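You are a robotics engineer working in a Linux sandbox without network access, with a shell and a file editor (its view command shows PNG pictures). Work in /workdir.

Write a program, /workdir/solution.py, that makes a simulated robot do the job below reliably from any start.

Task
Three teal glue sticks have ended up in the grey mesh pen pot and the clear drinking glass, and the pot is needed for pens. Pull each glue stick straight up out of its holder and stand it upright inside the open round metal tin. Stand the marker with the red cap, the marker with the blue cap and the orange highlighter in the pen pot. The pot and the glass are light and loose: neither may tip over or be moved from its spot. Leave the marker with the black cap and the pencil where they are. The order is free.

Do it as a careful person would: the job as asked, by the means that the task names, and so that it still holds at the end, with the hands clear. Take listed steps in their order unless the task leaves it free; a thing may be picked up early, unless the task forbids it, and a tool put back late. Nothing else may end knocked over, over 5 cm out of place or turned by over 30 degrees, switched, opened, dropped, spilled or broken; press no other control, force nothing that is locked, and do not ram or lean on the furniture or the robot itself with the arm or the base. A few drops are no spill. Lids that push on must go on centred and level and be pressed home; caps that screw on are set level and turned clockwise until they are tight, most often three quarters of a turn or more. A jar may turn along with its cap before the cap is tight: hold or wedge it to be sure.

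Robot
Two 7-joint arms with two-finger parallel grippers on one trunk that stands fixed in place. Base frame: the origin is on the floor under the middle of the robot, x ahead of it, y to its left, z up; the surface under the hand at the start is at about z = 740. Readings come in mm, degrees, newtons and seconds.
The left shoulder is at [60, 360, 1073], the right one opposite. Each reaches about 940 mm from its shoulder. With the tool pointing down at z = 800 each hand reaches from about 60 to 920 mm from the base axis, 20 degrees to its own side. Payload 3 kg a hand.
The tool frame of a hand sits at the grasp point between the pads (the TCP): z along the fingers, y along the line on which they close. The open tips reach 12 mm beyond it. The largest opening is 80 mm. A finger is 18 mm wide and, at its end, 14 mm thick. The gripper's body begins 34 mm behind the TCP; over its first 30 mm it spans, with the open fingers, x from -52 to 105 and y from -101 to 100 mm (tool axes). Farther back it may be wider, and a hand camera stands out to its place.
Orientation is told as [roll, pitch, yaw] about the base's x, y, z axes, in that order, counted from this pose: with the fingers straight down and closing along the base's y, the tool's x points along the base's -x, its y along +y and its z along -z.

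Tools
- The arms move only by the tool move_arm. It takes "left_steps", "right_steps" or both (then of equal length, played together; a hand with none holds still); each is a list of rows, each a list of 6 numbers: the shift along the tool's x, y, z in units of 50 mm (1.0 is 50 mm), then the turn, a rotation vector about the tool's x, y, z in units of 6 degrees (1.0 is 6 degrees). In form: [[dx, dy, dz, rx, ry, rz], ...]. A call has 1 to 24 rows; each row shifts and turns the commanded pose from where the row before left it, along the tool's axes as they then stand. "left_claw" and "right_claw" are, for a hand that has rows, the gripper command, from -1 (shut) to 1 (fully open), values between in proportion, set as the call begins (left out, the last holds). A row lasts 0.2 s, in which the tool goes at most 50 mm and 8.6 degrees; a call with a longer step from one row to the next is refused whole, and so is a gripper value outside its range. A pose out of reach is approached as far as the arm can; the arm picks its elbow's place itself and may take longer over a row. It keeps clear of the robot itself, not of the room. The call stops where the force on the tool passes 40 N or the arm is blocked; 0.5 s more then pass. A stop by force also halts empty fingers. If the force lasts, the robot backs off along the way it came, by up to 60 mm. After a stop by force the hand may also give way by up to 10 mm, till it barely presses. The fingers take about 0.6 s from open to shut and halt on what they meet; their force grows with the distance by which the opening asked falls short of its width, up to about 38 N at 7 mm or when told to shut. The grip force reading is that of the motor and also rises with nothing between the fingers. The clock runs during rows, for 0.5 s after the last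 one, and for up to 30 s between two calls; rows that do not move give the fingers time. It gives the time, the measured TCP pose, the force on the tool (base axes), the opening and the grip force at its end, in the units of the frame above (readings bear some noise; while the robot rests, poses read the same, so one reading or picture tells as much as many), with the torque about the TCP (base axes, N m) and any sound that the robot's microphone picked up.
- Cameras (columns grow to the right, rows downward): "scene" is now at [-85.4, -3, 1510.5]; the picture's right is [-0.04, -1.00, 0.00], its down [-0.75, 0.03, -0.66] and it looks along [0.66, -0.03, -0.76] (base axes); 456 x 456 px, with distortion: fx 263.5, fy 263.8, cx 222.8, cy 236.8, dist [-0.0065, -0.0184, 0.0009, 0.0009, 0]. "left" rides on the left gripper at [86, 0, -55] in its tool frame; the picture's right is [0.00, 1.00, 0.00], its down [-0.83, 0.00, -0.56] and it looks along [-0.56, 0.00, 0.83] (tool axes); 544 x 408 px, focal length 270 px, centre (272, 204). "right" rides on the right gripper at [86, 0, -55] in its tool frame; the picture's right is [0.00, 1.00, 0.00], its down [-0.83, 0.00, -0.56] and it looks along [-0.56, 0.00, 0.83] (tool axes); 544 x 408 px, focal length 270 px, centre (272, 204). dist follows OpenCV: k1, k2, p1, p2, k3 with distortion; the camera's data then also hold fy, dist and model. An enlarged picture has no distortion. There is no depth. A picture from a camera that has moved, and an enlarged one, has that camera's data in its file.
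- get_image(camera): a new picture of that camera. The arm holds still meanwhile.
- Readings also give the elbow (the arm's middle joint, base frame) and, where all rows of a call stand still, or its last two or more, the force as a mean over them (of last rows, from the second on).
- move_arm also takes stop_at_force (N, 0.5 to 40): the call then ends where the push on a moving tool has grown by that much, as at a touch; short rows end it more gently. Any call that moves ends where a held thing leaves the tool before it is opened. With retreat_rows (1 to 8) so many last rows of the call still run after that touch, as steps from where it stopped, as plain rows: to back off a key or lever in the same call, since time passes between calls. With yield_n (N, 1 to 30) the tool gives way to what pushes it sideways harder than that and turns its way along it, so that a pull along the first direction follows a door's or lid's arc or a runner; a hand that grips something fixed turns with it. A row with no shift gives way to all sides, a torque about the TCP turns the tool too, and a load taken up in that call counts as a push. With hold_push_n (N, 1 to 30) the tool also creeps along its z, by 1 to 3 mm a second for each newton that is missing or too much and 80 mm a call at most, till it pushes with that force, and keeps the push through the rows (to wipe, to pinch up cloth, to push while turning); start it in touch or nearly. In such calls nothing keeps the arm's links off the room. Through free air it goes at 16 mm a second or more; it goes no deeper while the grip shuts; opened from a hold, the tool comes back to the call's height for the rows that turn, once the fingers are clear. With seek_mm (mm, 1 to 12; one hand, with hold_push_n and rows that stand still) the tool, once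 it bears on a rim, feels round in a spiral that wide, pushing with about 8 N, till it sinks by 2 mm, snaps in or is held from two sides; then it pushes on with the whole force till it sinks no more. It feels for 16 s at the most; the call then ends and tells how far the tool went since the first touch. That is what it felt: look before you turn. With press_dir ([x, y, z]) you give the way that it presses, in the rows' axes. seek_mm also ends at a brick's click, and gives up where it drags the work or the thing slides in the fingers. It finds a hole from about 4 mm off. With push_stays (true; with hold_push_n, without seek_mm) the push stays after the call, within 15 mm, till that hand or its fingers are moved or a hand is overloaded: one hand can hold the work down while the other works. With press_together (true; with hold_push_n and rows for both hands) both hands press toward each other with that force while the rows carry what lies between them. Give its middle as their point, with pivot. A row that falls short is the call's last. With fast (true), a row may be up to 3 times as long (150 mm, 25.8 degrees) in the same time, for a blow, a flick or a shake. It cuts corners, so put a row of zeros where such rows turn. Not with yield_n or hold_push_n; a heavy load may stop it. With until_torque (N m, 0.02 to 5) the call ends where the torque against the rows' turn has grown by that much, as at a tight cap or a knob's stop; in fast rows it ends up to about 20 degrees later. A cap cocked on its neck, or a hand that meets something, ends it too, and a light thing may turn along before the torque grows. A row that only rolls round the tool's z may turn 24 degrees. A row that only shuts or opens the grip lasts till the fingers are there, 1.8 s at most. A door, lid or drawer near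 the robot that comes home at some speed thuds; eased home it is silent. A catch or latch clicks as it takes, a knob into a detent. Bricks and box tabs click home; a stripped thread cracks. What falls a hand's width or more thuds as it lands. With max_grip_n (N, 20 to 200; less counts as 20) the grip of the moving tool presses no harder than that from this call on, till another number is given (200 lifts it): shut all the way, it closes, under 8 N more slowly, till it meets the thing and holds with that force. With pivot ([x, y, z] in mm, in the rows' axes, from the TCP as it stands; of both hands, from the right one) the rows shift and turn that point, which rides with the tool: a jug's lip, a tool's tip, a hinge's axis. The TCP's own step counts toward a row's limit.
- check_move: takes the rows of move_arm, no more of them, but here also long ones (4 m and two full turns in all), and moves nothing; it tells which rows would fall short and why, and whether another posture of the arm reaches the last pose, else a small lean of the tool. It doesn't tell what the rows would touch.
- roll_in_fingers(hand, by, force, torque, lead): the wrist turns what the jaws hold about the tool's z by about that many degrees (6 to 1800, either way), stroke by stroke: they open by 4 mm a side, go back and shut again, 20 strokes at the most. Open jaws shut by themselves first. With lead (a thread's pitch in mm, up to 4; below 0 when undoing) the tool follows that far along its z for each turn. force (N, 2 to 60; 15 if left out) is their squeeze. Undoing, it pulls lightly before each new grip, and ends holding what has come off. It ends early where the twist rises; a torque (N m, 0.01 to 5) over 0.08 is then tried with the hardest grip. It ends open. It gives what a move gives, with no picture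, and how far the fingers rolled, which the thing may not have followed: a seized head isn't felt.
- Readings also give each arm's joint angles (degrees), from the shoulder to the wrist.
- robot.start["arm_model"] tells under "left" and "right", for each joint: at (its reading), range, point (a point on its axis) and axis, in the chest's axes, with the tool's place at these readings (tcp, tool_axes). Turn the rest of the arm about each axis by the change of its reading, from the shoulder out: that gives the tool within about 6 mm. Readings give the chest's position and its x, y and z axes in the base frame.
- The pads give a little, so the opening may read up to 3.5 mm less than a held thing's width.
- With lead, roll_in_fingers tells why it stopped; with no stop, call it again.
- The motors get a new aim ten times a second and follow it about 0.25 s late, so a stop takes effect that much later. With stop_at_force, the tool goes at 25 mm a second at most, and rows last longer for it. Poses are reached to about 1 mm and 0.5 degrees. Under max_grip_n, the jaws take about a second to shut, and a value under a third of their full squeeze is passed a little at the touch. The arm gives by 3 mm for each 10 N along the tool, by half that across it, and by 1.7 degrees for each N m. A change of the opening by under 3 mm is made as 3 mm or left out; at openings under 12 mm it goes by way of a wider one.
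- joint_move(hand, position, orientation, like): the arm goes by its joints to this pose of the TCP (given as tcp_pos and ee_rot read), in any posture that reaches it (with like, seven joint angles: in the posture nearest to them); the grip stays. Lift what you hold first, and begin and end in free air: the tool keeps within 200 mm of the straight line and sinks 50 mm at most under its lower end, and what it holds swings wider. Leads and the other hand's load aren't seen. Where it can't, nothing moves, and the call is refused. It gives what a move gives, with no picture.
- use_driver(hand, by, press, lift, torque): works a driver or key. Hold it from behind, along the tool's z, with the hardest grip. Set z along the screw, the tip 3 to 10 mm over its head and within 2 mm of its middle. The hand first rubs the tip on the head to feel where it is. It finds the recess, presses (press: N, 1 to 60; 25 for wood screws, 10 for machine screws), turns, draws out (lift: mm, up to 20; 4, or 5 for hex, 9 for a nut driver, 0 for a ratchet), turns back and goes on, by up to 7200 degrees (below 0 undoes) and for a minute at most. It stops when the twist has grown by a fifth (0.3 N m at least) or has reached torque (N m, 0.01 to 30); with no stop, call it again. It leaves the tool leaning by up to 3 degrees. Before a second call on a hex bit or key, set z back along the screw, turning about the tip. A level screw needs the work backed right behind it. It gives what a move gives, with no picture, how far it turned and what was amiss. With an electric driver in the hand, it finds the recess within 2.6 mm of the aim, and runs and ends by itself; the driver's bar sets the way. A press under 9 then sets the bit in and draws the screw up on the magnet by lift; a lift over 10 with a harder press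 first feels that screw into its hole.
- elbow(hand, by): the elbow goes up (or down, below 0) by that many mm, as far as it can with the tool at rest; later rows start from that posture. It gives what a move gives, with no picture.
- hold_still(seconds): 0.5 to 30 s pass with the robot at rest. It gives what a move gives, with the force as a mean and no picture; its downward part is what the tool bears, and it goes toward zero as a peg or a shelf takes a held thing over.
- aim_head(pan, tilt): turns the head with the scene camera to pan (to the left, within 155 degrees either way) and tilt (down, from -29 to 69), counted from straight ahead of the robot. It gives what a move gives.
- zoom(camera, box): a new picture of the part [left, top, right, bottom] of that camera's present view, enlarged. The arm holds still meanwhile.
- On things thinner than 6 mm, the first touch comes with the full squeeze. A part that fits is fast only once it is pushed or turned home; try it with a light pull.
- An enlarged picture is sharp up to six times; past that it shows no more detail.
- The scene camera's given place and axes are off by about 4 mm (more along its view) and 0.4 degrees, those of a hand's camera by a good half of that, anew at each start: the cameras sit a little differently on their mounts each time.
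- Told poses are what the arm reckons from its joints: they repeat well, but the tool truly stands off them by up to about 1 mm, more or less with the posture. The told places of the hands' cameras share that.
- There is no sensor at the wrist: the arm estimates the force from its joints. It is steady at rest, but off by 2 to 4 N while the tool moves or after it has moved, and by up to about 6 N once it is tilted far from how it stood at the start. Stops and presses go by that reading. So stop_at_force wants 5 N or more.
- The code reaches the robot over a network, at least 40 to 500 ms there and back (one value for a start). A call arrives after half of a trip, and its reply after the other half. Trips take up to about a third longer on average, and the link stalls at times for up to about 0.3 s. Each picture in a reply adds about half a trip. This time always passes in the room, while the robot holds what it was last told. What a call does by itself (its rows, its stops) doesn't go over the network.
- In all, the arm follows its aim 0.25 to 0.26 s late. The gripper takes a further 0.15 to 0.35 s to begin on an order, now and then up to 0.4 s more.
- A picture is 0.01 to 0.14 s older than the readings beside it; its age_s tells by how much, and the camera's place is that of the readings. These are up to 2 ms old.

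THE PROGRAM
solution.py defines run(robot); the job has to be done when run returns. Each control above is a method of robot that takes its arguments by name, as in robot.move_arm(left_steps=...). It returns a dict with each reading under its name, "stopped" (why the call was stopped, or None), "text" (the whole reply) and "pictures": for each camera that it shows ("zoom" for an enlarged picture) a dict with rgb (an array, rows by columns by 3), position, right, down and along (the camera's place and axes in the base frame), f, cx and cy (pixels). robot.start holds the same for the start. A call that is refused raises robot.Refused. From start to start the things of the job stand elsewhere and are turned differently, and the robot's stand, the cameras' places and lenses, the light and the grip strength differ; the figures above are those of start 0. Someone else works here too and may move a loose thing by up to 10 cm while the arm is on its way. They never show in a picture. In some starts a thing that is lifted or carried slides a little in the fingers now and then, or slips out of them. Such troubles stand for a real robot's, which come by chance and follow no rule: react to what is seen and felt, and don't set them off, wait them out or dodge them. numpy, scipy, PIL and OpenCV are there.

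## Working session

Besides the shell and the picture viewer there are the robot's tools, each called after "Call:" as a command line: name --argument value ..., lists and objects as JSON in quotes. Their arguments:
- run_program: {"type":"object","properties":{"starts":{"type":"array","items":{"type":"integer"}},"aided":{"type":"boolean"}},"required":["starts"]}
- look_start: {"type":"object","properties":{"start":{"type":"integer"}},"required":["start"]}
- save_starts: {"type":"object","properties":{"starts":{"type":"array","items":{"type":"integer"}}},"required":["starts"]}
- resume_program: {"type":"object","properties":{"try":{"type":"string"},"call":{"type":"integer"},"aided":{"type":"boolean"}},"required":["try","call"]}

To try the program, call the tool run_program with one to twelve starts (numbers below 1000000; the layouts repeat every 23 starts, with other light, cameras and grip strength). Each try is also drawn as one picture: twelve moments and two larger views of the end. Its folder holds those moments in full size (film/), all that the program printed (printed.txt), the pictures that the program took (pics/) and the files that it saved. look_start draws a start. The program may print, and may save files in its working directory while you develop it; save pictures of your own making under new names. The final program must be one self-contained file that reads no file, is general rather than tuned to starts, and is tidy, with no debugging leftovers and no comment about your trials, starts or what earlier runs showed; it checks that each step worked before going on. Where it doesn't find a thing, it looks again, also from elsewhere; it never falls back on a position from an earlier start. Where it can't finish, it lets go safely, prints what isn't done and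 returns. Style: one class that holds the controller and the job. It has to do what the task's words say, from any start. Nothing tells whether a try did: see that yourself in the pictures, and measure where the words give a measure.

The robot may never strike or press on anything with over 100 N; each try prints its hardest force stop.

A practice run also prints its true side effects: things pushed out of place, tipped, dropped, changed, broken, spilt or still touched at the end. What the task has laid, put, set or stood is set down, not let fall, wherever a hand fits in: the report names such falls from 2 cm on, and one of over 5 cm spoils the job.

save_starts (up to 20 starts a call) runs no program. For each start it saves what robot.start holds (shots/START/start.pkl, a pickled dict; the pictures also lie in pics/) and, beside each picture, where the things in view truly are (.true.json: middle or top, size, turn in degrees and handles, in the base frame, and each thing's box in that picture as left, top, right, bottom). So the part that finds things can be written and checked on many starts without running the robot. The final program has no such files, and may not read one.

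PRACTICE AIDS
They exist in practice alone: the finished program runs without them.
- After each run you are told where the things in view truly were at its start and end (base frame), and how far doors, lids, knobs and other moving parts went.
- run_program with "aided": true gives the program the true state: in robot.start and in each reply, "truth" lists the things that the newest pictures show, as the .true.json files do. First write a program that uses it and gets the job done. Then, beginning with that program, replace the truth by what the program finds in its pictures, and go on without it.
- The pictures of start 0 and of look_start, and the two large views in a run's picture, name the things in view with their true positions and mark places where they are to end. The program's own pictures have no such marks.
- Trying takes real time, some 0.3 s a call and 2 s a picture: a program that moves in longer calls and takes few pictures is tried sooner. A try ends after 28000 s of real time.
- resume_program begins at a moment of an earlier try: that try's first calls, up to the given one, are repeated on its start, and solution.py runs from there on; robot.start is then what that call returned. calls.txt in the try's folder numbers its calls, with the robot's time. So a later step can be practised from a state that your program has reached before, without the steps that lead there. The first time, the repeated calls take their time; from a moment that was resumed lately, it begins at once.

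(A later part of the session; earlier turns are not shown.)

```bash
cd /workdir/dev; sed -n 420,860p main.py
```

```text
            best, middle = elite[0], elite.mean(0)
            scale = np.vstack([1.1 * (elite - middle) / np.sqrt(len(elite)),
                               0.35 * np.diag(np.linalg.norm(scale, axis=0))])
        return best, scores.max()

    def place_error(self, picture, pose):
        """How far a hand camera sits off its told place, from where it sees the open fingers.

        The black pads meet the grey fingers along two edges that show before any background.
        """
        grey = cv2.GaussianBlur(picture["rgb"].astype(np.float32).mean(2), (0, 0), 0.7)
        along = np.linspace(0, 1, 12)[:, None]
        edges = np.concatenate([[8.75, 49.6, -4] + along * [0, 0, 11],
                                [-6.5, 48.3, -5.5] + along * [13.5, 0, 0]])
        edges = np.concatenate([edges, edges * [1, -1, 1]])
        outward = np.sign(edges[:, 1:2]) * [0, 1, 0]
        view, (position, axes) = self.camera_of(picture), pose

        def contrast(errors, width):
            dark, light = (self.sample(view, grey, position + (points - errors[:, None]) @ axes.T)
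                           for points in (edges - width * outward, edges + width * outward))
            return np.maximum(light - dark, -20).mean(1)

        grid = np.array(list(product(np.arange(-9.0, 9.5), repeat=3)))
        start = grid[np.argmax(contrast(grid, 1.0))]
        return self.climb(lambda errors: contrast(errors, 0.4), start, [0.7] * 3)[0]

    def calibrate(self, hand, shots):
        """Learn a camera's place from the fingers, and its colour cast from the desk top."""
        pixels = np.concatenate([picture["rgb"][:270].reshape(-1, 3) for picture, _ in shots]) + 4.0
        yellow = np.log(pixels[:, 1] / pixels[:, 2])
        bright = pixels[:, 1] > 0.7 * np.percentile(pixels[:, 1], 80)
        desk = pixels[bright & (abs(yellow - np.median(yellow[bright])) < 0.12)]
        self.cameras[hand] = Record(gain=(DESK_RGB / np.median(desk, 0)).astype(np.float32),
                                    error=np.median([self.place_error(*shot) for shot in shots], 0))

    def make_view(self, hand, picture, pose, opening):
        """Turn a picture into maps of how strongly each pixel shows each colour."""
        camera = self.cameras[hand]
        view = self.camera_of(picture, camera.error)
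        blur = 0.6 if view.f < 400 else 1.1
        rgb = (cv2.GaussianBlur(picture["rgb"].astype(np.float32), (0, 0), blur) + 4) * camera.gain
        red, blue = np.log(rgb[..., 0] / rgb[..., 1]), np.log(rgb[..., 2] / rgb[..., 1])
        view.light = np.log(rgb[..., 1] / np.float32(DESK_RGB[1]))
        view.tones = np.dstack([view.light, red, blue])
        view.grey = ramp(np.hypot(red, blue), 0.42, 0.08)
        view.maps = {
            "teal": ramp(-red, 0.04, 0.26) * ramp(blue + 0.1 * red, 0.2, 0.08) * ramp(blue, -0.5, -0.3),
            "blue": ramp(blue, 0.08, 0.34) * ramp(blue + 0.6 * red, -0.1, 0.05),
            "red": ramp(red, 0.25, 0.65) * ramp(blue + 0.25 * red, -0.25, -0.05),
            "orange": ramp(red, 0.24, 0.45) * ramp(-blue, 0.15, 0.3),
            "white": view.grey * ramp(view.light, -1.5, -0.7),
            "desk": ramp(np.hypot(red - 0.14, blue + 0.45), 0.22, 0.12) * ramp(view.light, -1.3, -1),
        }
        view.seen = np.ones_like(red)
        self.hide_fingers(view, pose, opening)
        return view

    def hide(self, view, points):
        """Leave out the part of a view that a convex body covers."""
        hull = cv2.convexHull(np.column_stack(self.project(view, points)).astype(np.int32))
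        cv2.fillConvexPoly(view.seen, hull, 0.0)

    def hide_fingers(self, view, pose, opening):
        for finger in finger_points(opening):
            self.hide(view, pose[0] + finger @ pose[1].T)

    def without(self, views, rods):
        """Copies of the views that leave out these rods' colour and the pot's near rim."""
        views = [Record(**{**vars(view), "seen": view.seen.copy()}) for view in views]
        pot = self.holders["pot"]
        rim = np.append(pot.centre, DESK + pot.height - 2.5)
        for view in views:
            arc = rim + 38 * heading(bearing(view.position - rim) + np.arange(-70, 71, 14))
            for start, end in zip(arc, arc[1:]):
                self.hide(view, cylinder_points(start, end, 3.2))
            for rod in rods:
                for start, stop, radius, coloured in rod.kind.bands:
                    if coloured:
                        self.hide(view, cylinder_points(rod.tail + start * rod.axis,
                                                        rod.tail + stop * rod.axis, radius + 1))
        return views

    def shoot(self, hand, points=None):
        """A picture from a hand's camera, enlarged round the points if any are given."""
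        if points is None:
            return self.robot.get_image(camera=hand)["pictures"][hand]
        position, axes = self.measured(hand)
        wide = self.robot.start["pictures"][hand]
        camera = Record(position=position + axes @ CAMERA_PLACE, axes=axes @ CAMERA_AXES,
                        f=wide["f"], cx=wide["cx"], cy=wide["cy"])
        pixels = np.column_stack(self.project(camera, points))
        low = np.clip(pixels.min(0) - 12, 0, PICTURE - 90)
        high = np.clip(pixels.max(0) + 12, low + 90, PICTURE)
        box = [int(value) for value in (*low, *high)]
        return self.robot.zoom(camera=hand, box=box)["pictures"]["zoom"]

    def snap(self, hand, points=None):
        """A view of the room from a hand's camera, leaving out what the hand holds."""
        view = self.make_view(hand, self.shoot(hand, points), self.measured(hand), self.opening(hand))
        if self.holds(hand):
            self.hide(view, cylinder_points(*self.ends(self.carried()), self.held.kind.radius + 3))
        return view

    # ----------------------------------------------------------------- holders

    def holder_score(self, name, views, centres, width):
        """How well the views show this holder's edges at each of the centres."""
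        shape = HOLDERS[name]
        top, radius, inset = DESK + shape.height, shape.radius, min(width, 1.5)
        # Angle from the far side, then radius and height of a point on it and of one beside it.
        if name == "pot":
            pairs = [(a, radius - inset, top, radius + width, top) for a in range(-105, 106, 7)]
            pairs += [(a, 39 - width, DESK, 39 + width, DESK) for a in range(120, 241, 12)]
        elif name == "tin":
            pairs = [(a, 79.5 - width, top, 79.5 + width, top) for a in range(0, 360, 9)]
        else:
            pairs = [(a, 38.3, top - 0.7, 38.3 + side * (1.2 + width), top - 0.7)
                     for a in range(0, 360, 12) for side in (-1, 1)]
        angle, *rings = np.array(pairs, float).T
        total = weight = 0
        for view in views:
            away = centres[:, :2] - view.position[:2]
            spokes = heading(np.degrees(np.arctan2(away[:, 1:], away[:, :1])) + angle)
            image = np.dstack([view.grey, view.light, view.seen])
            on, off = (self.sample(view, image, centres[:, None] + spokes * r[:, None] + z[:, None] * UP)
                       for r, z in (rings[:2], rings[2:]))
            darker = (off[..., 1] - on[..., 1]) / 0.6
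            if name == "glass":
                contrast = np.clip(darker, -1, 1)
            else:
                contrast = np.maximum(on[..., 0] - off[..., 0],
                                      np.clip(darker, -1, 1) * on[..., 0] * off[..., 0])
            seen = on[..., 2] * off[..., 2]
            total, weight = total + (contrast * seen).sum(1), weight + seen.sum(1)
        return total / np.maximum(weight, len(pairs) * min(len(views), 1.5))

    def fit_holder(self, name, views, low, high):
        """The best place for a holder within a rectangle, and its score."""
        grid = np.array([(x, y, 0.0) for x in np.arange(low[0], high[0], 4.0)
                         for y in np.arange(low[1], high[1], 4.0)])
        grid = grid[self.map_value("edge", grid) > HOLDERS[name].radius - 20]
        for other in self.holders.values():
            if other.name != name:
                gap = np.linalg.norm(grid[:, :2] - other.centre, axis=1) - other.radius
                grid = grid[gap > HOLDERS[name].radius - 12]
        if not len(grid):
            return None, 0.0
        scores = np.concatenate([self.holder_score(name, views, part, 3.5)
                                 for part in np.array_split(grid, len(grid) // 4000 + 1)])
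        widths = (1.5, 3.0) if views[0].f < 300 else (0.6, 1.5)

        def score(centres):
            return np.mean([self.holder_score(name, views, centres, w) for w in widths], 0)

        fits = [self.climb(score, start, [2.5, 2.5, 0], 8, 48)
                for start in grid[np.argsort(-scores)[:3]]]
        centre, quality = max(fits, key=lambda fit: fit[1])
        return centre[:2], quality

    def set_holder(self, name, centre):
        """Note a holder's place; what stands in it moves along."""
        if name in self.holders:
            for rod in self.contents(name):
                rod.tail[:2] += centre - self.holders[name].centre
        self.holders[name] = Record(name=name, centre=centre, **vars(HOLDERS[name]))

    def refit_holder(self, name, views):
        """Measure a holder again near its noted place. Returns how far it lay off."""
        old = self.holders[name].centre
        centre, quality = self.fit_holder(name, views, old - 14, old + 16)
        if quality < HOLDERS[name].sure + 0.1:
            raise RuntimeError(f"the {name} is not where it was")
        self.set_holder(name, centre)
        return np.linalg.norm(centre - old)

    def holder_points(self, name):
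        holder = self.holders[name]
        foot = np.append(holder.centre, DESK)
        top = max([DESK + 110] + [end[2] for rod in self.contents(name) for end in self.ends(rod)])
        return cylinder_points(foot, np.append(holder.centre, top), holder.radius + 4)

    # -------------------------------------------------------------------- rods

    @staticmethod
    def ends(rod):
        return rod.tail, rod.tail + rod.kind.length * rod.axis

    def foot(self, rod):
        return min(self.ends(rod), key=lambda end: end[2])

    def carried(self):
        """The held rod in the base frame."""
        held = self.held
        position, axes = self.measured(held.hand)
        return Record(name=held.name, kind=held.kind, tail=position + axes @ held.tail,
                      axis=axes @ held.axis)

    def holder_of(self, rod):
        """Name of the holder in which a rod rests, or None."""
        for name, holder in self.holders.items():
            if np.linalg.norm(self.foot(rod)[:2] - holder.centre) < holder.radius:
                return name
        return None

    def contents(self, name):
        return [rod for rod in self.rods if self.holder_of(rod) == name]

    def missing(self, name):
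        held = [self.held] if self.held else []
        return RODS[name].count - sum(rod.name == name for rod in self.rods + held)

    def outline(self, name, width):
        """Pairs of points just inside and outside the edges of a rod's bands.

        Rows: length and radius of the inner point, the same of the outer one, angle round
        the axis from the side facing the camera, the end that the pair lies on (or 0),
        and its weights for the rod's colour and for white.
        """
        if (name, width) not in self.outlines:
            kind, rows = RODS[name], []
            for start, stop, radius, coloured in kind.bands:
                weights, inset = (1, 0) if coloured else (0, 0.6), min(width, (stop - start) / 2)
                count = int(np.ceil((stop - start) / (7 if coloured else 11)))
                for s, angle in product(np.linspace(start, stop - 3, 2 * count + 1)[1::2], (-90, 90)):
                    rows.append((s, radius - width, s, radius + width, angle, 0, *weights))
                for s, way in ((start, -1), (stop, 1)):
                    if s in (0, kind.length):
                        r = kind.tip if way > 0 else radius
                        rows += [(s - way * inset, r - width, s + way * width, r + width, angle, way,
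                                  *weights) for angle in (-60, -30, 0, 30, 60)]
                    elif coloured:
                        rows += [(s - way * inset, radius, s + way * inset, radius, angle, 0, *weights)
                                 for angle in (-45, 0, 45)]
            self.outlines[name, width] = np.array(rows, np.float32)
        return self.outlines[name, width]

    def edge_samples(self, kind, rows, view, image, tails, axes):
        """The image's values just inside and just outside the outlines of rods in these poses."""
        angle, end = np.radians(rows[:, 4]), rows[:, 5]
        to_camera = view.position - tails
        along = (to_camera * axes).sum(1, keepdims=True)
        facing = unit(to_camera - along * axes)
        beyond = end * (along - (end > 0) * kind.length) > 0   # then the far arc is the edge
        spokes = (np.where(beyond, -1, 1) * np.cos(angle))[..., None] * facing[:, None] \
            + np.sin(angle)[:, None] * np.cross(axes, facing)[:, None]
        return [self.sample(view, image, tails[:, None] + s[:, None] * axes[:, None] + r[:, None] * spokes)
                for s, r in (rows[:, :2].T, rows[:, 2:4].T)]

    def rod_score(self, name, views, tails, axes, widths, hidden=0.0):
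        """How well the views' colours show a rod in each of these poses: 1 is a perfect outline.

        Parts of the outline that cannot be seen score the value of hidden.
        """
        kind = RODS[name]
        rows = np.concatenate([self.outline(name, width) for width in widths])
        weights = np.tile(rows[:, 6:], (len(tails), 1, 1))
        pot, line = self.holders["pot"], tails[:, None] + rows[:, :1] * axes[:, None]
        weights[..., 1] *= (np.linalg.norm(line[..., :2] - pot.centre, axis=2) > pot.radius) \
            | (line[..., 2] > DESK + pot.height)       # white does not show against the mesh
        total = weight = 0
        for view in views:
            image = np.dstack([view.maps[kind.colour], view.maps["white"], view.seen])
            inner, outer = self.edge_samples(kind, rows, view, image, tails, axes)
            seen = inner[..., 2] * outer[..., 2]
            total = total + (((inner - outer)[..., :2] * weights).sum(2) * seen).sum(1)
            weight = weight + (weights.sum(2) * seen).sum(1)
        whole = np.maximum(weight, weights.sum((1, 2)) * (len(views) if hidden else min(len(views), 1.5)))
        return (total + hidden * (whole - weight)) / whole

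    def edge_score(self, name, view, tails, axes, widths):
        """How much a view changes across a rod's outline in these poses, in whatever way."""
        rows = np.concatenate([self.outline(name, width) for width in widths])
        inner, outer = self.edge_samples(RODS[name], rows, view, np.dstack([view.tones, view.seen]), tails, axes)
        change = np.tanh(np.linalg.norm((inner - outer)[..., :3], axis=2) / 0.4)
        return (0.3 + (change - 0.3) * inner[..., 3] * outer[..., 3]).mean(1)

    def rest(self, name, poses):
        """Tails and axes of rods that rest on the desk or on a holder's floor.

        A pose is the x and y of the middle of the cap, and a vector along the axis.
        """
        kind, axes = RODS[name], unit(poses[:, 2:])
        tails = np.column_stack([poses[:, :2], np.zeros(len(poses))]) - np.mean(kind.bands[-1][:2]) * axes
        feet = tails + kind.length * axes * (axes[:, 2:] < 0)
        floor = np.full(len(poses), DESK)
        for holder in self.holders.values():
            floor[np.linalg.norm(feet[:, :2] - holder.centre, axis=1) < holder.radius] += holder.floor
        tails[:, 2] = floor + kind.radius * np.linalg.norm(axes[:, :2], axis=1) \
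            - kind.length * np.minimum(axes[:, 2], 0)
        return tails, axes

    def rest_score(self, name, views, poses, widths, others, hidden=0.0):
        """rod_score of resting poses, less penalties for passing through things, for leaning on
        air, and for leaning so little that the rod would right itself."""
        kind = RODS[name]
        tails, axes = self.rest(name, poses)
        line = tails[:, None] + np.linspace(0.08, 0.92, 8)[:, None] * kind.length * axes[:, None]
        gaps = self.clearance(line, others) - kind.radius
        prop = np.where(axes[:, 2] > 0, gaps[:, 4:].min(1), gaps[:, :4].min(1))
        lean, tipping = np.linalg.norm(axes[:, :2], axis=1), 2 * kind.tip / kind.length
        leaning = ramp(lean, 0.02, 0.08) * ramp(abs(axes[:, 2]), 0.08, 0.2)
        return self.rod_score(name, views, tails, axes, widths, hidden) \
            - 0.04 * np.maximum(-4 - gaps.min(1), 0) \
            - leaning * (0.15 * ramp(prop, 3, 8) + 0.1 * ramp(lean, tipping, 0.7 * tipping))

    def fit_rod(self, name, views, pose, spread, others):
        """Refine a resting pose. The rod is taken as upright or level unless it clearly leans."""
        widths = (1.5, 4.0) if views[0].f < 300 else (0.6, 1.5, 4.0)

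        def score(poses, hidden=0.3):
            return self.rest_score(name, views, poses, widths, others, hidden)

        pose, fit = self.climb(score, pose, spread)
        axis = unit(pose[2:])
        if abs(axis[2]) > 0.7:
            plain = self.climb(score, [*pose[:2], 0, 0, np.sign(axis[2])], [3, 3, 0, 0, 0], 8, 48)
        else:
            plain = self.climb(score, [*pose[:2], *axis[:2], 0], [2, 2, 0.02, 0.02, 0], 8, 64)
        poses = (plain[0] if plain[1] > fit - 0.04 else pose)[None]
        tails, axes = self.rest(name, poses)
        return Record(name=name, kind=RODS[name], tail=tails[0], axis=axes[0], quality=score(poses, 0.0)[0])

    def guess_poses(self, name, views):
        """Poses, lying, upright and leaning, that put a coloured band on a patch of that colour."""
        kind, count, guesses = RODS[name], 150, []
        middles = np.array([(start + stop) / 2 for start, stop, _, coloured in kind.bands if coloured])
        for view in views:
            mask = (view.maps[kind.colour] * view.seen > 0.45).astype(np.uint8)
            _, labels, stats, centres = cv2.connectedComponentsWithStats(mask)
            pixel_area = (np.linalg.norm(view.position[2] - DESK) / view.f) ** 2
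            for label in np.argsort(-stats[1:, 4])[:12] + 1:
                if stats[label, 4] * pixel_area < 20:
                    break
                pixels = self.random.choice(np.argwhere(labels == label)[:, ::-1], count).astype(float)
                pixels[::2] = centres[label]
                rays = np.column_stack([(pixels + 0.5 - [view.cx, view.cy]) / view.f,
                                        np.ones(count)]) @ view.axes.T
                lean = np.radians(self.random.choice([90, 90, 90, 90, 0, 0, 0, 12, 22, 32], count))
                axes = heading(self.random.uniform(0, 360, count)) * np.sin(lean)[:, None]
                axes[:, 2] = np.round(np.cos(lean), 6) * self.random.choice([-1, 1], count)
                s = self.random.choice(middles, count)
                z = DESK + 3 + kind.radius * np.sin(lean) + s * axes[:, 2] \
                    - kind.length * np.minimum(axes[:, 2], 0)
                points = view.position + rays * ((z - view.position[2]) / rays[:, 2])[:, None]
                caps = points + (middles[-1] - s)[:, None] * axes
                guesses.append(np.column_stack([caps[:, :2], axes])[rays[:, 2] < -0.1])
        return np.concatenate(guesses) if guesses else np.zeros((0, 5))

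    def find_rod(self, name, views, place):
        """The best new rod of this kind in a holder, or on the bare desk if place is None."""
        views = self.without(views, self.rods)
        poses = self.guess_poses(name, views)
        tails, axes = self.rest(name, poses)
        feet = (tails + RODS[name].length * axes * (axes[:, 2:] < 0))[:, :2]
        inside = {holder.name: np.linalg.norm(feet - holder.centre, axis=1) < holder.radius
                  for holder in self.holders.values()}
        inside[None] = ~np.any(list(inside.values()), 0) & (self.map_value("edge", feet) > -15) \
            & (feet[:, 0] < SHOULDER[0] + REACH + 160)
        poses = poses[inside[place]]
        if not len(poses):
            return None

        def score(trials):
            return self.rest_score(name, views, trials, (4.0,), self.rods)

        order = np.argsort(-np.concatenate([score(part) for part in
                                            np.array_split(poses, len(poses) // 2000 + 1)]))
        poses, fits = poses[order], []
        while len(poses) and len(fits) < 8:
            fits.append(self.climb(score, poses[0], [5, 5, 0.1, 0.1, 0.04], 6, 80))
            poses = poses[np.linalg.norm((poses - poses[0]) * [1, 1, 40, 40, 40], axis=1) > 16]
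        fits.sort(key=lambda fit: -fit[1])
        rods = [self.fit_rod(name, views, pose, [2, 2, 0.04, 0.04, 0.04], self.rods)
                for pose, _ in fits[:3]]
        return max((rod for rod in rods if self.holder_of(rod) == place),
                   key=lambda rod: rod.quality, default=None)

    def find_rods(self, views, place, sure):
        """Note the missing rods that show in a holder, or on the bare desk if place is None."""
        for name in RODS:
            while self.missing(name):
                rod = self.find_rod(name, views, place)
                if rod is None or rod.quality < sure:
                    break
                self.rods.append(rod)

    def refit_rod(self, rod, views):
        """Measure a resting rod again near its noted place."""
        others = [other for other in self.rods if other is not rod]
        cap = rod.tail + np.mean(rod.kind.bands[-1][:2]) * rod.axis
        fit = self.fit_rod(rod.name, self.without(views, others), [*cap[:2], *rod.axis],
                           [3, 3, 0.04, 0.04, 0.02], others)
        if fit.quality < (0.28 if self.holder_of(rod) else 0.45):
            raise RuntimeError(f"the {rod.name} is not where it was")
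        rod.tail, rod.axis = fit.tail, fit.axis

    def held_views(self):
        """Views of the held rod from its own hand, and from the other hand, which turns to it."""
        hand, rod = self.held.hand, self.carried()
        other, points = OTHER[hand], cylinder_points(*self.ends(rod), 45)
        position = PARKING * [1, SIDE[other], 1]
        self.travel(other, position, bearing(rod.tail - position), -28)
        views = [self.make_view(eye, self.shoot(eye, points), self.measured(eye), self.opening(eye))
                 for eye in (hand, other)]
        self.hide_fingers(views[1], self.measured(hand), self.opening(hand))
        return views

    def refit_held(self):
        """Look at how the held rod sits in the fingers. Returns how far its ends lay off."""
        held, views = self.held, self.held_views()
        position, axes = self.measured(held.hand)

        def shifted(slips):
            """Tails and axes after a turn about the pads and a slide along and across the rod."""
            turns = Rotation.from_euler("y", slips[:, :1], degrees=True)
            along = turns.apply(held.axis)
            return PAD + turns.apply(held.tail - PAD) + slips[:, 1:2] * along \
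                + slips[:, 2:3] * np.cross(along, [0, 1, 0]), along

        def score(slips, widths=(0.5, 1.5)):
            """The last two numbers of a slip let the other hand's view lie a little off."""
            tails, along = shifted(slips)
            fit = -np.abs(slips) @ [0.002, 0.002, 0.02, 0.02, 0.02]
            for view, off in zip(views, (0, slips[:, 3:] @ views[1].axes[:, :2].T)):
                pose = position + tails @ axes.T + off, along @ axes.T
                fit += self.edge_score(held.name, view, *pose, widths) \
                    + 0.6 * self.rod_score(held.name, [view], *pose, widths, 0.3)
            return fit

        grid = np.array(list(product(np.arange(-60.0, 61, 3), np.arange(-24.0, 25, 4), [0], [0], [0])))
        starts = grid[np.argmax(score(grid, (2.0, 4.0)))], np.zeros(5)
        slip, _ = max((self.climb(score, start, [2, 2, 1, 1.5, 1.5]) for start in starts),
                      key=lambda fit: fit[1])
        before = self.ends(held)
        held.tail, held.axis = (values[0] for values in shifted(slip[None]))
        return np.linalg.norm(np.subtract(self.ends(held), before), axis=1).max()

    # --------------------------------------------------------- map of the desk

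    def map_desk(self, views):
```

```bash
cd /workdir/dev; sed -n 860,1344p main.py
```

```text
    def map_desk(self, views):
        """Map the distance from the desk's edge, and from clutter: all that never showed light."""
        xs, ys = (np.arange(low, high, CELL) for low, high in WORK_AREA.T)
        points = np.dstack([*np.meshgrid(xs, ys, indexing="ij"), np.full((len(xs), len(ys)), DESK)])
        bare, lit = (self.desk["bare"], self.desk["lit"]) if self.desk else (False, False)
        for view in views:
            layer = self.sample(view, np.dstack([view.maps["desk"], view.light, view.seen]), points)
            bare = bare | (layer[..., 0] * layer[..., 2] > 0.6)
            lit = lit | ((layer[..., 2] > 0.99) & (layer[..., 1] > -1.1))
        patches = cv2.morphologyEx(bare.astype(np.uint8), cv2.MORPH_OPEN, np.ones((7, 7)))
        _, labels, stats, _ = cv2.connectedComponentsWithStats(patches)
        top = np.zeros_like(patches)
        hull = cv2.convexHull(cv2.findNonZero((labels == 1 + np.argmax(stats[1:, 4])).astype(np.uint8)))
        cv2.fillConvexPoly(top, hull, 1)
        top = np.maximum.accumulate(top)      # the desk goes on behind what stands on it
        clutter = cv2.morphologyEx((top & ~lit).astype(np.uint8), cv2.MORPH_OPEN, np.ones((13, 13)))

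        def distance(mask):
            return CELL * cv2.distanceTransform(np.pad(mask, 1), cv2.DIST_L2, 5)[1:-1, 1:-1]

        self.desk = {"bare": bare, "lit": lit, "edge": distance(top) - distance(1 - top),
                     "clutter": CELL * cv2.distanceTransform(1 - clutter, cv2.DIST_L2, 5)}

    def map_value(self, layer, points):
        cells = ((points[..., :2] - WORK_AREA[0]) / CELL).astype(int)
        cells = np.clip(cells, 0, np.array(self.desk[layer].shape) - 1)
        return self.desk[layer][cells[..., 0], cells[..., 1]]

    def clearance(self, points, rods):
        """Distance of points from the holders' walls, the given rods and the clutter."""
        z = points[..., 2]
        gap = corner_distance(self.map_value("clutter", points) - 8, z - CLUTTER_TOP)
        for holder in self.holders.values():
            radial = np.linalg.norm(points[..., :2] - holder.centre, axis=-1)
            wall = np.maximum(holder.bore - radial, radial - holder.radius)
            gap = np.minimum(gap, corner_distance(wall, z - DESK - holder.height))
        for rod in rods:
            offset = points - np.mean(self.ends(rod), 0)
            along = offset @ rod.axis
            radial = np.linalg.norm(offset - along[..., None] * rod.axis, axis=-1)
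            gap = np.minimum(gap, corner_distance(radial - rod.kind.radius,
                                                  abs(along) - rod.kind.length / 2))
        return gap

    # ----------------------------------------------------------- looking round

    def survey(self, vantage):
        """Wide views of the desk from both hands. The first ones also calibrate the cameras."""
        x, outer, inner, z = vantage
        stops = [("left", outer), ("right", -inner), ("right", -outer), ("left", inner)]
        views, shots = [], []
        self.make_room_for("right")
        for hand, y in stops:
            self.travel(hand, [x, y, z])
            if self.cameras:
                views.append(self.snap(hand))
            else:
                shots.append((hand, self.shoot(hand), self.measured(hand), self.opening(hand)))
        for hand in SIDE if shots else ():
            start = (self.robot.start["pictures"][hand], self.start_poses[hand])
            self.calibrate(hand, [start] + [shot[1:3] for shot in shots if shot[0] == hand])
        return views + [self.make_view(*shot) for shot in shots]

    def look(self, hand, name, direction):
        """An enlarged view down into a holder, along this bearing."""
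        holder, yaw = self.holders[name], direction / 2
        position = np.array([*holder.centre, 0.0])
        position[2] = self.cruise_height(hand, position)
        height = position[2] - CAMERA_PLACE[2] - DESK - holder.height
        position += CAMERA_PLACE[0] * heading(yaw) - (holder.radius / 2 + 0.53 * height) * heading(direction)
        self.travel(hand, *within_reach(hand, position, yaw))
        return self.snap(hand, self.holder_points(name))

    def nearest_first(self, hand, name, directions):
        """Directions for looks into a holder, beginning on the side where the hand is."""
        return sorted(directions, reverse=bool(self.aim[hand].position[1] < self.holders[name].centre[1]))

    def inspect(self, hand, name, directions):
        """Look into a holder from two sides, and note its place and the missing rods that are in it."""
        self.make_room_for(hand)
        views = [self.look(hand, name, direction) for direction in self.nearest_first(hand, name, directions)]
        self.refit_holder(name, views)
        self.find_rods(views, name, 0.28)

    def nearer_hand(self, name):
        return "left" if self.holders[name].centre[1] > 70 else "right"

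    def take_stock(self):
        """Find all things anew, looking again from elsewhere while any is missing."""
        self.rods, self.holders = [], {}
        for hand in SIDE:
            self.rise(hand)
            if not self.holds(hand):
                self.set_opening(hand, 80)
        for hand in filter(self.twisted, SIDE):
            self.park(hand)
        for directions in LOOKS:
            views = self.survey(next(self.vantages))
            self.map_desk(views)
            for name, shape in HOLDERS.items():
                if name not in self.holders:
                    centre, quality = self.fit_holder(name, views, (420, -540), (880, 420))
                    if quality >= shape.sure:
                        self.set_holder(name, centre)
            if len(self.holders) < len(HOLDERS):
                continue
            self.find_rods(views, None, 0.55)
            for name in ("glass", "tin", "pot"):
                self.inspect(self.nearer_hand(name), name, directions)
            if not any(map(self.missing, RODS)):
                return
        for name in HOLDERS.keys() - self.holders.keys():
            raise RuntimeError(f"the {name} is not to be seen")
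        self.find_rods(views, None, 0.42)

    # ---------------------------------------------------------------- planning

    def body_gap(self, hand, positions, axes, spheres, rods):
        """At each pose, the least distance of the wrist and of spheres in the tool frame from all things."""
        centres = np.concatenate([positions[:, None] + spheres[:, :3] @ axes.transpose(0, 2, 1),
                                  arm_shape(hand, positions, axes).wrist[:, None]], 1)
        gaps = np.minimum(self.clearance(centres, rods), centres[..., 2] - DESK)
        return (gaps - np.append(spheres[:, 3], 65)).min(1)

    def hand_gap(self, hand, options, rods):
        """For each option, the least distance of the fingers and the hand from other things."""
        positions = np.array([option.position for option in options])
        axes = tool_axes(*np.array([(option.yaw, option.pitch) for option in options]).T)
        shut, opened = (positions[:, None] + finger_points(widths).reshape(len(options), -1, 3)
                        @ axes.transpose(0, 2, 1)
                        for widths in np.array([(option.width, option.opening) for option in options]).T)
        gaps = [self.clearance(points, rods).min(1)
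                for points in (shut, opened, opened + 12 * UP, opened + 28 * UP)]
        return np.min(gaps + [self.body_gap(hand, positions, axes, hand_spheres(), rods)], 0)

    @staticmethod
    def within_range(hand, options):
        """The options that this arm can take, from above too, with the cost of its strain added."""
        positions = np.array([option.position for option in options])
        yaws, pitches = np.array([(option.yaw, option.pitch) for option in options]).T
        axes = tool_axes(yaws, pitches)
        arm, raised = (arm_shape(hand, positions + lift * UP, axes) for lift in (0, options[0].hover))
        outward = bearing((arm.wrist - SHOULDER * [1, SIDE[hand], 1]).T)
        low, high = WRIST_TURN
        offset = (SIDE[hand] * (yaws - outward) - low) % 360 + low
        turn = offset + (arm.turn - offset + 180) % 360 - 180
        length, bend = np.maximum(arm.length, raised.length), np.minimum(arm.bend, raised.bend)
        fine = (low < turn) & (turn < high) & (length < REACH) & (bend > 18)
        cost = 0.004 * abs(offset) + 0.001 * length + 0.025 * np.maximum(length - REACH + 50, 0) \
            + 0.12 * np.maximum(42 - bend, 0) + 0.05 * np.maximum(turn - high + 20, 0)
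        return [Record(**{**vars(options[i]), "hand": hand, "cost": options[i].cost + cost[i],
                          "yaw": outward[i] + SIDE[hand] * offset[i]}) for i in np.flatnonzero(fine)]

    def rate(self, options, hands, rods, enough):
        """The options that these hands can take; each mm that a gap lacks to be enough adds to the cost."""
        rated = []
        for hand in hands if options else ():
            own = self.within_range(hand, options)
            for first in range(0, len(own), 400):
                part = own[first:first + 400]
                for option, gap in zip(part, self.hand_gap(hand, part, rods)):
                    option.gap = min(gap, option.gap)
                    option.cost += max(enough - option.gap, 0)
                    rated += [option] if gap > 0 else []
        return rated

    def best(self, rated):
        """The cheapest option to which the robot finds the way."""
        for _ in range(12):
            if not rated:
                break
            choice = min(rated, key=lambda option: option.cost)
            self.make_room_for(choice.hand)
            goals = self.route(choice.hand, choice.position + choice.hover * UP, choice.yaw, choice.pitch)
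            if self.reaches(choice.hand, goals + [(choice.position, choice.yaw, choice.pitch)]):
                return choice
            rated = [option for option in rated if option.hand != choice.hand
                     or np.hypot(option.yaw - choice.yaw, option.pitch - choice.pitch) > 8]
        return None

    @staticmethod
    def grasp(position, yaw, pitch, radius, gap, cost, style=None, spare=3.0, stroke=None):
        """A way to take a rod, or with a stroke to push it; the fingers may stop short by spare.

        Grasps of one style hold a rod much alike; those of none only serve to lay it elsewhere.
        """
        return Record(position=position, yaw=yaw, pitch=pitch, width=2 * radius, opening=2 * (radius + gap),
                      gap=gap, cost=cost, style=style, spare=spare, stroke=stroke, hover=HOVER)

    def top_grasps(self, rod):
        """Ways to take a standing or leaning rod by its upper end, if need be over a holder's rim.

        The fingertips reach down the rod by the overlap; it passes their middle by the offset.
        """
        foot, top = sorted(self.ends(rod), key=lambda end: end[2])
        up, place = unit(top - foot), self.holder_of(rod)
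        lean, overlaps = np.degrees(np.arccos(min(up[2], 1))), [19, 26]
        if place:
            overlaps.append(np.clip(top[2] - DESK - HOLDERS[place].height - 0.5, 2.4, 22))
        if lean < 3:
            turns = [(yaw, pitch) for yaw in range(0, 360, 15) for pitch in (0, -12)]
        else:
            turns = [(bearing(up) + 90 - 90 * way, way * lean * part)
                     for way in (1, -1) for part in (-0.8, -0.4, 0, 0.5, 1)]
            overlaps += [7, 12, 16, 22, 29, 36]
        for yaw, pitch in turns:
            axes = tool_axes(yaw, pitch)
            for overlap, offset, gap in product(overlaps, np.linspace(-6.6, 6.6, 7), (2.2, 5)):
                cost = 0.03 * offset ** 2 + 0.05 * abs(pitch) + 0.08 * abs(26 - overlap) \
                    + 0.4 * max(15 - overlap, 0)
                yield self.grasp(top - (overlap - 3) * up - axes @ [offset, 0, FINGERTIP - 3], yaw, pitch,
                                 rod.kind.radius, gap, cost, ("top", round(up @ axes[:, 0] * 3)),
                                 spare=max(overlap - 1.7, 1.5))

    def side_grasps(self, rod):
        """Ways to take a lying rod: near an end, so that it can be stood up, or else anywhere."""
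        kind = rod.kind
        for (end, way), inset, pitch, gap in product(zip(self.ends(rod), (-1, 1)), (kind.grip, 8, 35, 55),
                                                     (30, 22, 0), (3, 6, 12)):
            position, angle = end - inset * way * rod.axis, np.radians(pitch)
            position[2] = max(position[2] - 2, DESK + FINGERTIP * np.cos(angle) + 9 * np.sin(angle) + 1)
            yield self.grasp(position, bearing(way * rod.axis), pitch, kind.radius, gap,
                             0.1 * (30 - pitch) + 0.25 * max(kind.grip - inset, 0),
                             (way, pitch) if inset <= kind.grip else None)

    def pushes(self, rod, others):
        """Ways to push an end of a lying rod aside, into the open, with the shut fingers."""
        radius, fingers, options = rod.kind.radius, finger_points(0).reshape(-1, 3), []
        for (end, way), side, turn, pitch in product(zip(self.ends(rod), (-1, 1)), (-1, 1),
                                                     range(0, 360, 15), (0, 20, 35)):
            outward, yaw = way * rod.axis, bearing(rod.axis) + turn
            across = side * unit(np.cross(UP, outward))
            points = fingers @ tool_axes(yaw, pitch).T
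            lift = 3 - points[:, 2].min()
            tips = points[points[:, 2] + lift < 2 * radius]
            front = tips[np.argmax(tips @ (across - 0.2 * outward))]
            goal = end + PUSH * across
            room = min(self.clearance(goal, others), self.map_value("edge", goal) - 50, 60)
            for inset in (8, 20) if room > 15 else ():
                position = end - inset * outward - (radius + 2.5) * across - front
                position[2] = DESK + lift
                options.append(self.grasp(position, yaw, pitch, 0, 0, 0.1 * (60 - room), stroke=PUSH * across))
        for part in (0.5, 1) if options else ():
            moved = [Record(**{**vars(option), "position": option.position + part * option.stroke})
                     for option in options]
            for option, gap in zip(options, self.hand_gap("left", moved, others)):
                option.gap = gap if part < 1 else min(gap, option.gap)
        return [option for option in options if option.gap > 0]

    def grip(self, rod, hand, position, axes):
        """A rod as a hand holds it that takes it in this pose."""
        return Record(name=rod.name, kind=rod.kind, hand=hand, width=2 * rod.kind.radius, doubt=0.0,
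                      tail=(rod.tail - position) @ axes * [1, 0, 1], axis=unit(rod.axis @ axes * [1, 0, 1]))

    def plan_grasp(self, rod, planned=None):
        """How to take a rod so that it can be set down well, or else how to push it free.

        It is much as already planned, or else the more at random the more tries have failed.
        """
        others = [other for other in self.rods if other is not rod]
        ways = [self.top_grasps(rod)] if abs(rod.axis[2]) > 0.5 else [self.side_grasps(rod), None]
        for options in ways:
            options = list(options or self.pushes(rod, others))
            rated = self.rate(options, [planned.hand] if planned else SIDE, others, 10)
            outlooks = {}
            for option in sorted(rated, key=lambda option: option.cost):
                if planned:
                    option.cost += 0.1 * np.linalg.norm(option.position - planned.position) \
                        + 2 * np.linalg.norm(heading(option.yaw) - heading(planned.yaw)) \
                        + DETOUR * (option.style != planned.style)
                    continue
                key = option.hand, option.style
                if option.style and key not in outlooks:
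                    held = self.grip(rod, option.hand, option.position, tool_axes(option.yaw, option.pitch))
                    outlooks[key] = min([DETOUR] + [spot.cost for spot in self.releases(held, rod.kind.home, others)])
                option.cost += outlooks.get(key, DETOUR) \
                    + 1.5 * max(self.failures.count(rod.name) - 1, 0) * self.random.random()
            if choice := self.best(rated):
                return choice
        return None

    def releases(self, held, place, rods):
        """Rated ways to stand a held rod in a holder, or to put it on the desk if place is None."""
        kind = held.kind
        top, foot = sorted(self.ends(held), key=np.linalg.norm)
        down = unit(foot - top)
        pitch, point, rest = -np.degrees(np.arctan2(down[0], down[2])), foot, 0.0
        if place:
            if not -80 < pitch < 45 or (place == "tin" and down @ held.axis > 0):
                return []
            holder = self.holders[place]
            middle = np.append(holder.centre, DESK + holder.floor)
            slot = holder.slots[min(sum(self.holder_of(rod) == place for rod in rods), 2)]
            spots = [middle + part * holder.ring * heading(slot + angle)
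                     for part, step in ((1, 15), (0.75, 30), (0.5, 45)) for angle in range(0, 360, step)]
            costs = [0.1 * np.linalg.norm(spot - spots[0]) for spot in spots]
            yaws, hover = range(-150, 151, 10), holder.height + 45
            enough = min(holder.bore - holder.ring - kind.radius, 14) + held.doubt
        else:
            if abs(pitch) > 40:
                pitch, point, rest = pitch - 90 * np.sign(pitch), (foot + top) / 2, kind.radius
            spots = [np.array([x, y, DESK + rest])
                     for x, y in product(range(520, 721, 25), range(-440, 441, 40))
                     if self.map_value("edge", np.array([x, y])) > 85]
            costs = [0.03 * abs(spot[1] - self.holders[kind.home].centre[1]) + 3 * self.random.random()
                     + 0.2 * max(130 - self.clearance(spot, rods), 0) for spot in spots]
            yaws, hover, enough = range(-180, 180, 45), 45, 25
        options = []
        for yaw in yaws:
            axes = tool_axes(yaw, pitch)
            points = np.array(spots)[:, None] + (np.linspace(top, foot, 15) - point) @ axes.T
            gaps = self.clearance(points, rods).min(1) - kind.radius
            ahead = 0 if place else 8 * axes[0] @ held.axis   # a cap that points ahead is easily taken
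            options += [Record(position=spot - axes @ point, yaw=yaw, pitch=pitch, gap=gap, place=place,
                               cost=cost - ahead, width=held.width, opening=held.width + 7, hover=hover)
                        for spot, cost, gap in zip(spots, costs, gaps) if gap > -1.5]
        return self.rate(options, [held.hand], rods, enough)

    # ----------------------------------------------------------------- the job

    def approach(self, rod, grasp):
        """Go just above a grasp, and plan it anew from a close look. Returns the new grasp."""
        hand, place = grasp.hand, self.holder_of(rod)
        aside = [self.look(hand, place, self.nearest_first(hand, place, LOOKS[0])[0])] if place else []
        for _ in range(3):
            planned = grasp
            self.travel(hand, grasp.position + HOVER * UP, grasp.yaw, grasp.pitch)
            view = self.snap(hand, self.holder_points(place) if place else cylinder_points(*self.ends(rod), 35))
            if place and self.refit_holder(place, [view]) > 5:
                raise RuntimeError(f"the {place} has been moved")
            self.refit_rod(rod, [view] + aside)
            grasp = self.plan_grasp(rod, planned)
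            if grasp is None:
                raise RuntimeError(f"the {hand} hand cannot get at the {rod.name}")
            if np.linalg.norm(grasp.position - planned.position) < 12 and abs(grasp.yaw - planned.yaw) < 20:
                return grasp
        raise RuntimeError(f"the {rod.name} shows differently at each look")

    def fetch(self, rod, grasp):
        """Take a rod and pull it straight up."""
        hand, grasp = grasp.hand, self.approach(rod, grasp)
        self.set_opening(hand, grasp.opening)
        self.move(hand, [(grasp.position + height * UP, grasp.yaw, grasp.pitch) for height in (HOVER, 32)])
        if self.lower(hand, grasp.position) > grasp.spare:
            raise RuntimeError(f"the fingers met something on their way to the {rod.name}")
        if grasp.stroke is not None:
            self.shift(hand, grasp.position + grasp.stroke, speed=25, guard=TOUCH + 2)
            raise RuntimeError(f"the {rod.name} was pushed to where it can be taken")
        self.set_opening(hand, 0)
        width = self.opening(hand)
        if not -4 < width - 2 * rod.kind.radius < 3.5:
            self.set_opening(hand, grasp.opening)
            raise RuntimeError(f"the fingers did not close on the {rod.name}")
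        self.placed[rod.name] = [self.foot(other) for other in self.rods
                                 if other.name == rod.name and self.is_home(other)]
        self.rods = [other for other in self.rods if other is not rod]
        self.held = self.grip(rod, hand, *self.measured(hand))
        self.held.width = max(width, self.held.width)
        x, y, z = self.aim[hand].position
        clear = self.carry_heights(hand, np.array([[x, y, grasp.yaw, grasp.pitch]]))[0]
        self.shift(hand, np.array([x, y, max(clear, z + HEADROOM)]), speed=80)

    def hover(self, place):
        """Take the held rod over the spot where it is to be set down. Returns that spot."""
        held = self.held
        for place in dict.fromkeys((place, None)):
            if spot := self.best(self.releases(held, place, self.rods)):
                self.travel(held.hand, spot.position + spot.hover * UP, spot.yaw, spot.pitch)
                return spot
        raise RuntimeError(f"there is no room to put the {held.name} down")

    def put_down(self, place):
        """Set the held rod down in a holder, or on the desk to be taken again in a better way."""
        hand, name = self.held.hand, self.held.name
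        self.hover(place)
        for _ in range(3):
            moved = self.refit_held()
            spot = self.hover(place)
            if moved < 12:
                break
        else:
            raise RuntimeError(f"the {name} keeps shifting in the fingers")
        if self.lower(hand, spot.position, beyond=6) > 7:
            self.held.doubt += 4
            raise RuntimeError(f"the {name} met something on its way down")
        rod, self.held = self.carried(), None
        self.rods.append(rod)
        if spot.place:
            self.placed[name].append(self.foot(rod))
        self.set_opening(hand, spot.opening)
        self.rise(hand)
        return spot.place

    def deliver(self):
        """Bring the held rod to its holder, and see that it stands there."""
        hand, name, home = self.held.hand, self.held.name, self.held.kind.home
        if self.put_down(home) is None:
            raise RuntimeError(f"the {name} was put on the desk for a better grip")
        count = len(self.contents(home))
        self.rods = [rod for rod in self.rods if self.holder_of(rod) != home]
        for directions in LOOKS:
            self.inspect(hand if home == "pot" else self.nearer_hand(home), home, directions)
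            if len(self.contents(home)) >= count:
                return
        raise RuntimeError(f"the {name} does not show in the {home}")

    def is_home(self, rod):
        """Whether a rod stands in its holder, and was set down there rather than let fall."""
        home, spots = rod.kind.home, self.placed[rod.name]
        standing = rod.axis[2] > 0.99 if home == "tin" else abs(rod.axis[2]) > 0.5
        if not standing or self.holder_of(rod) != home:
            return False
        return sum(other.name == rod.name for other in self.contents(home)) <= len(spots) \
            or any(np.linalg.norm(self.foot(rod) - spot) < 15 for spot in spots)

    def next_job(self):
        """The next rod that a hand can get at, and how. Pens wait till the pot is free for them."""
        taken = any(rod.kind.home != "pot" for rod in self.contents("pot"))
        waiting = [rod for rod in self.rods
                   if not self.is_home(rod) and not (taken and rod.kind.home == "pot")]
        waiting.sort(key=lambda rod: (self.failures.count(rod.name) // 4, rod.kind.home == "pot",
                                      self.holder_of(rod) != "pot", rod.tail[0] + rod.tail[1]))
        for rod in waiting:
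            for hand in filter(self.twisted, SIDE):
                self.park(hand)
            grasp = self.plan_grasp(rod)
            if grasp:
                return rod, grasp
        return None

    def work(self):
        """Move rods until none of those noted can be moved. Returns whether any was."""
        moved = bool(self.held)
        if self.held:
            self.deliver()
        while job := self.next_job():
            self.failures.append(job[0].name)
            self.fetch(*job)
            self.deliver()
            self.failures.pop()
            moved = True
        return moved

    def not_done(self):
        return [f"{name} not seen" for name in RODS for _ in range(self.missing(name))] \
            + [f"{rod.name} not stood in the {rod.kind.home}" for rod in self.rods if not self.is_home(rod)]

    def withdraw(self):
        """Put down what is still held, and take the hands out of the way."""
        if self.held:
            hand = self.held.hand
            try:
                self.rise(hand)
                self.put_down(None)
            except (RuntimeError, self.robot.Refused):
                if self.held:
                    self.lower(hand, self.aim[hand].position * [1, 1, 0] + DESK * UP)
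                    self.rods.append(self.carried())
                    self.held = None
                    self.set_opening(hand, 40)
        for hand in SIDE:
            self.rise(hand)
            self.park(hand)

    def run(self):
        """Work until a fresh look at the whole desk shows that nothing is left to do."""
        idle = 0
        for _ in range(ROUNDS):
            try:
                self.take_stock()
                idle = 0 if self.work() else idle + 1
                if idle > 2 or (idle and not self.not_done()):
                    break
            except (RuntimeError, self.robot.Refused) as trouble:
                print(f"Looking again: {trouble}.")
        try:
            self.withdraw()
        except (RuntimeError, self.robot.Refused) as trouble:
            print(f"Could not withdraw: {trouble}.")
        left = self.not_done()
        print("Not done: " + "; ".join(left) + "." if left else "Done.")


def run(robot):
    DeskJob(robot).run()
```

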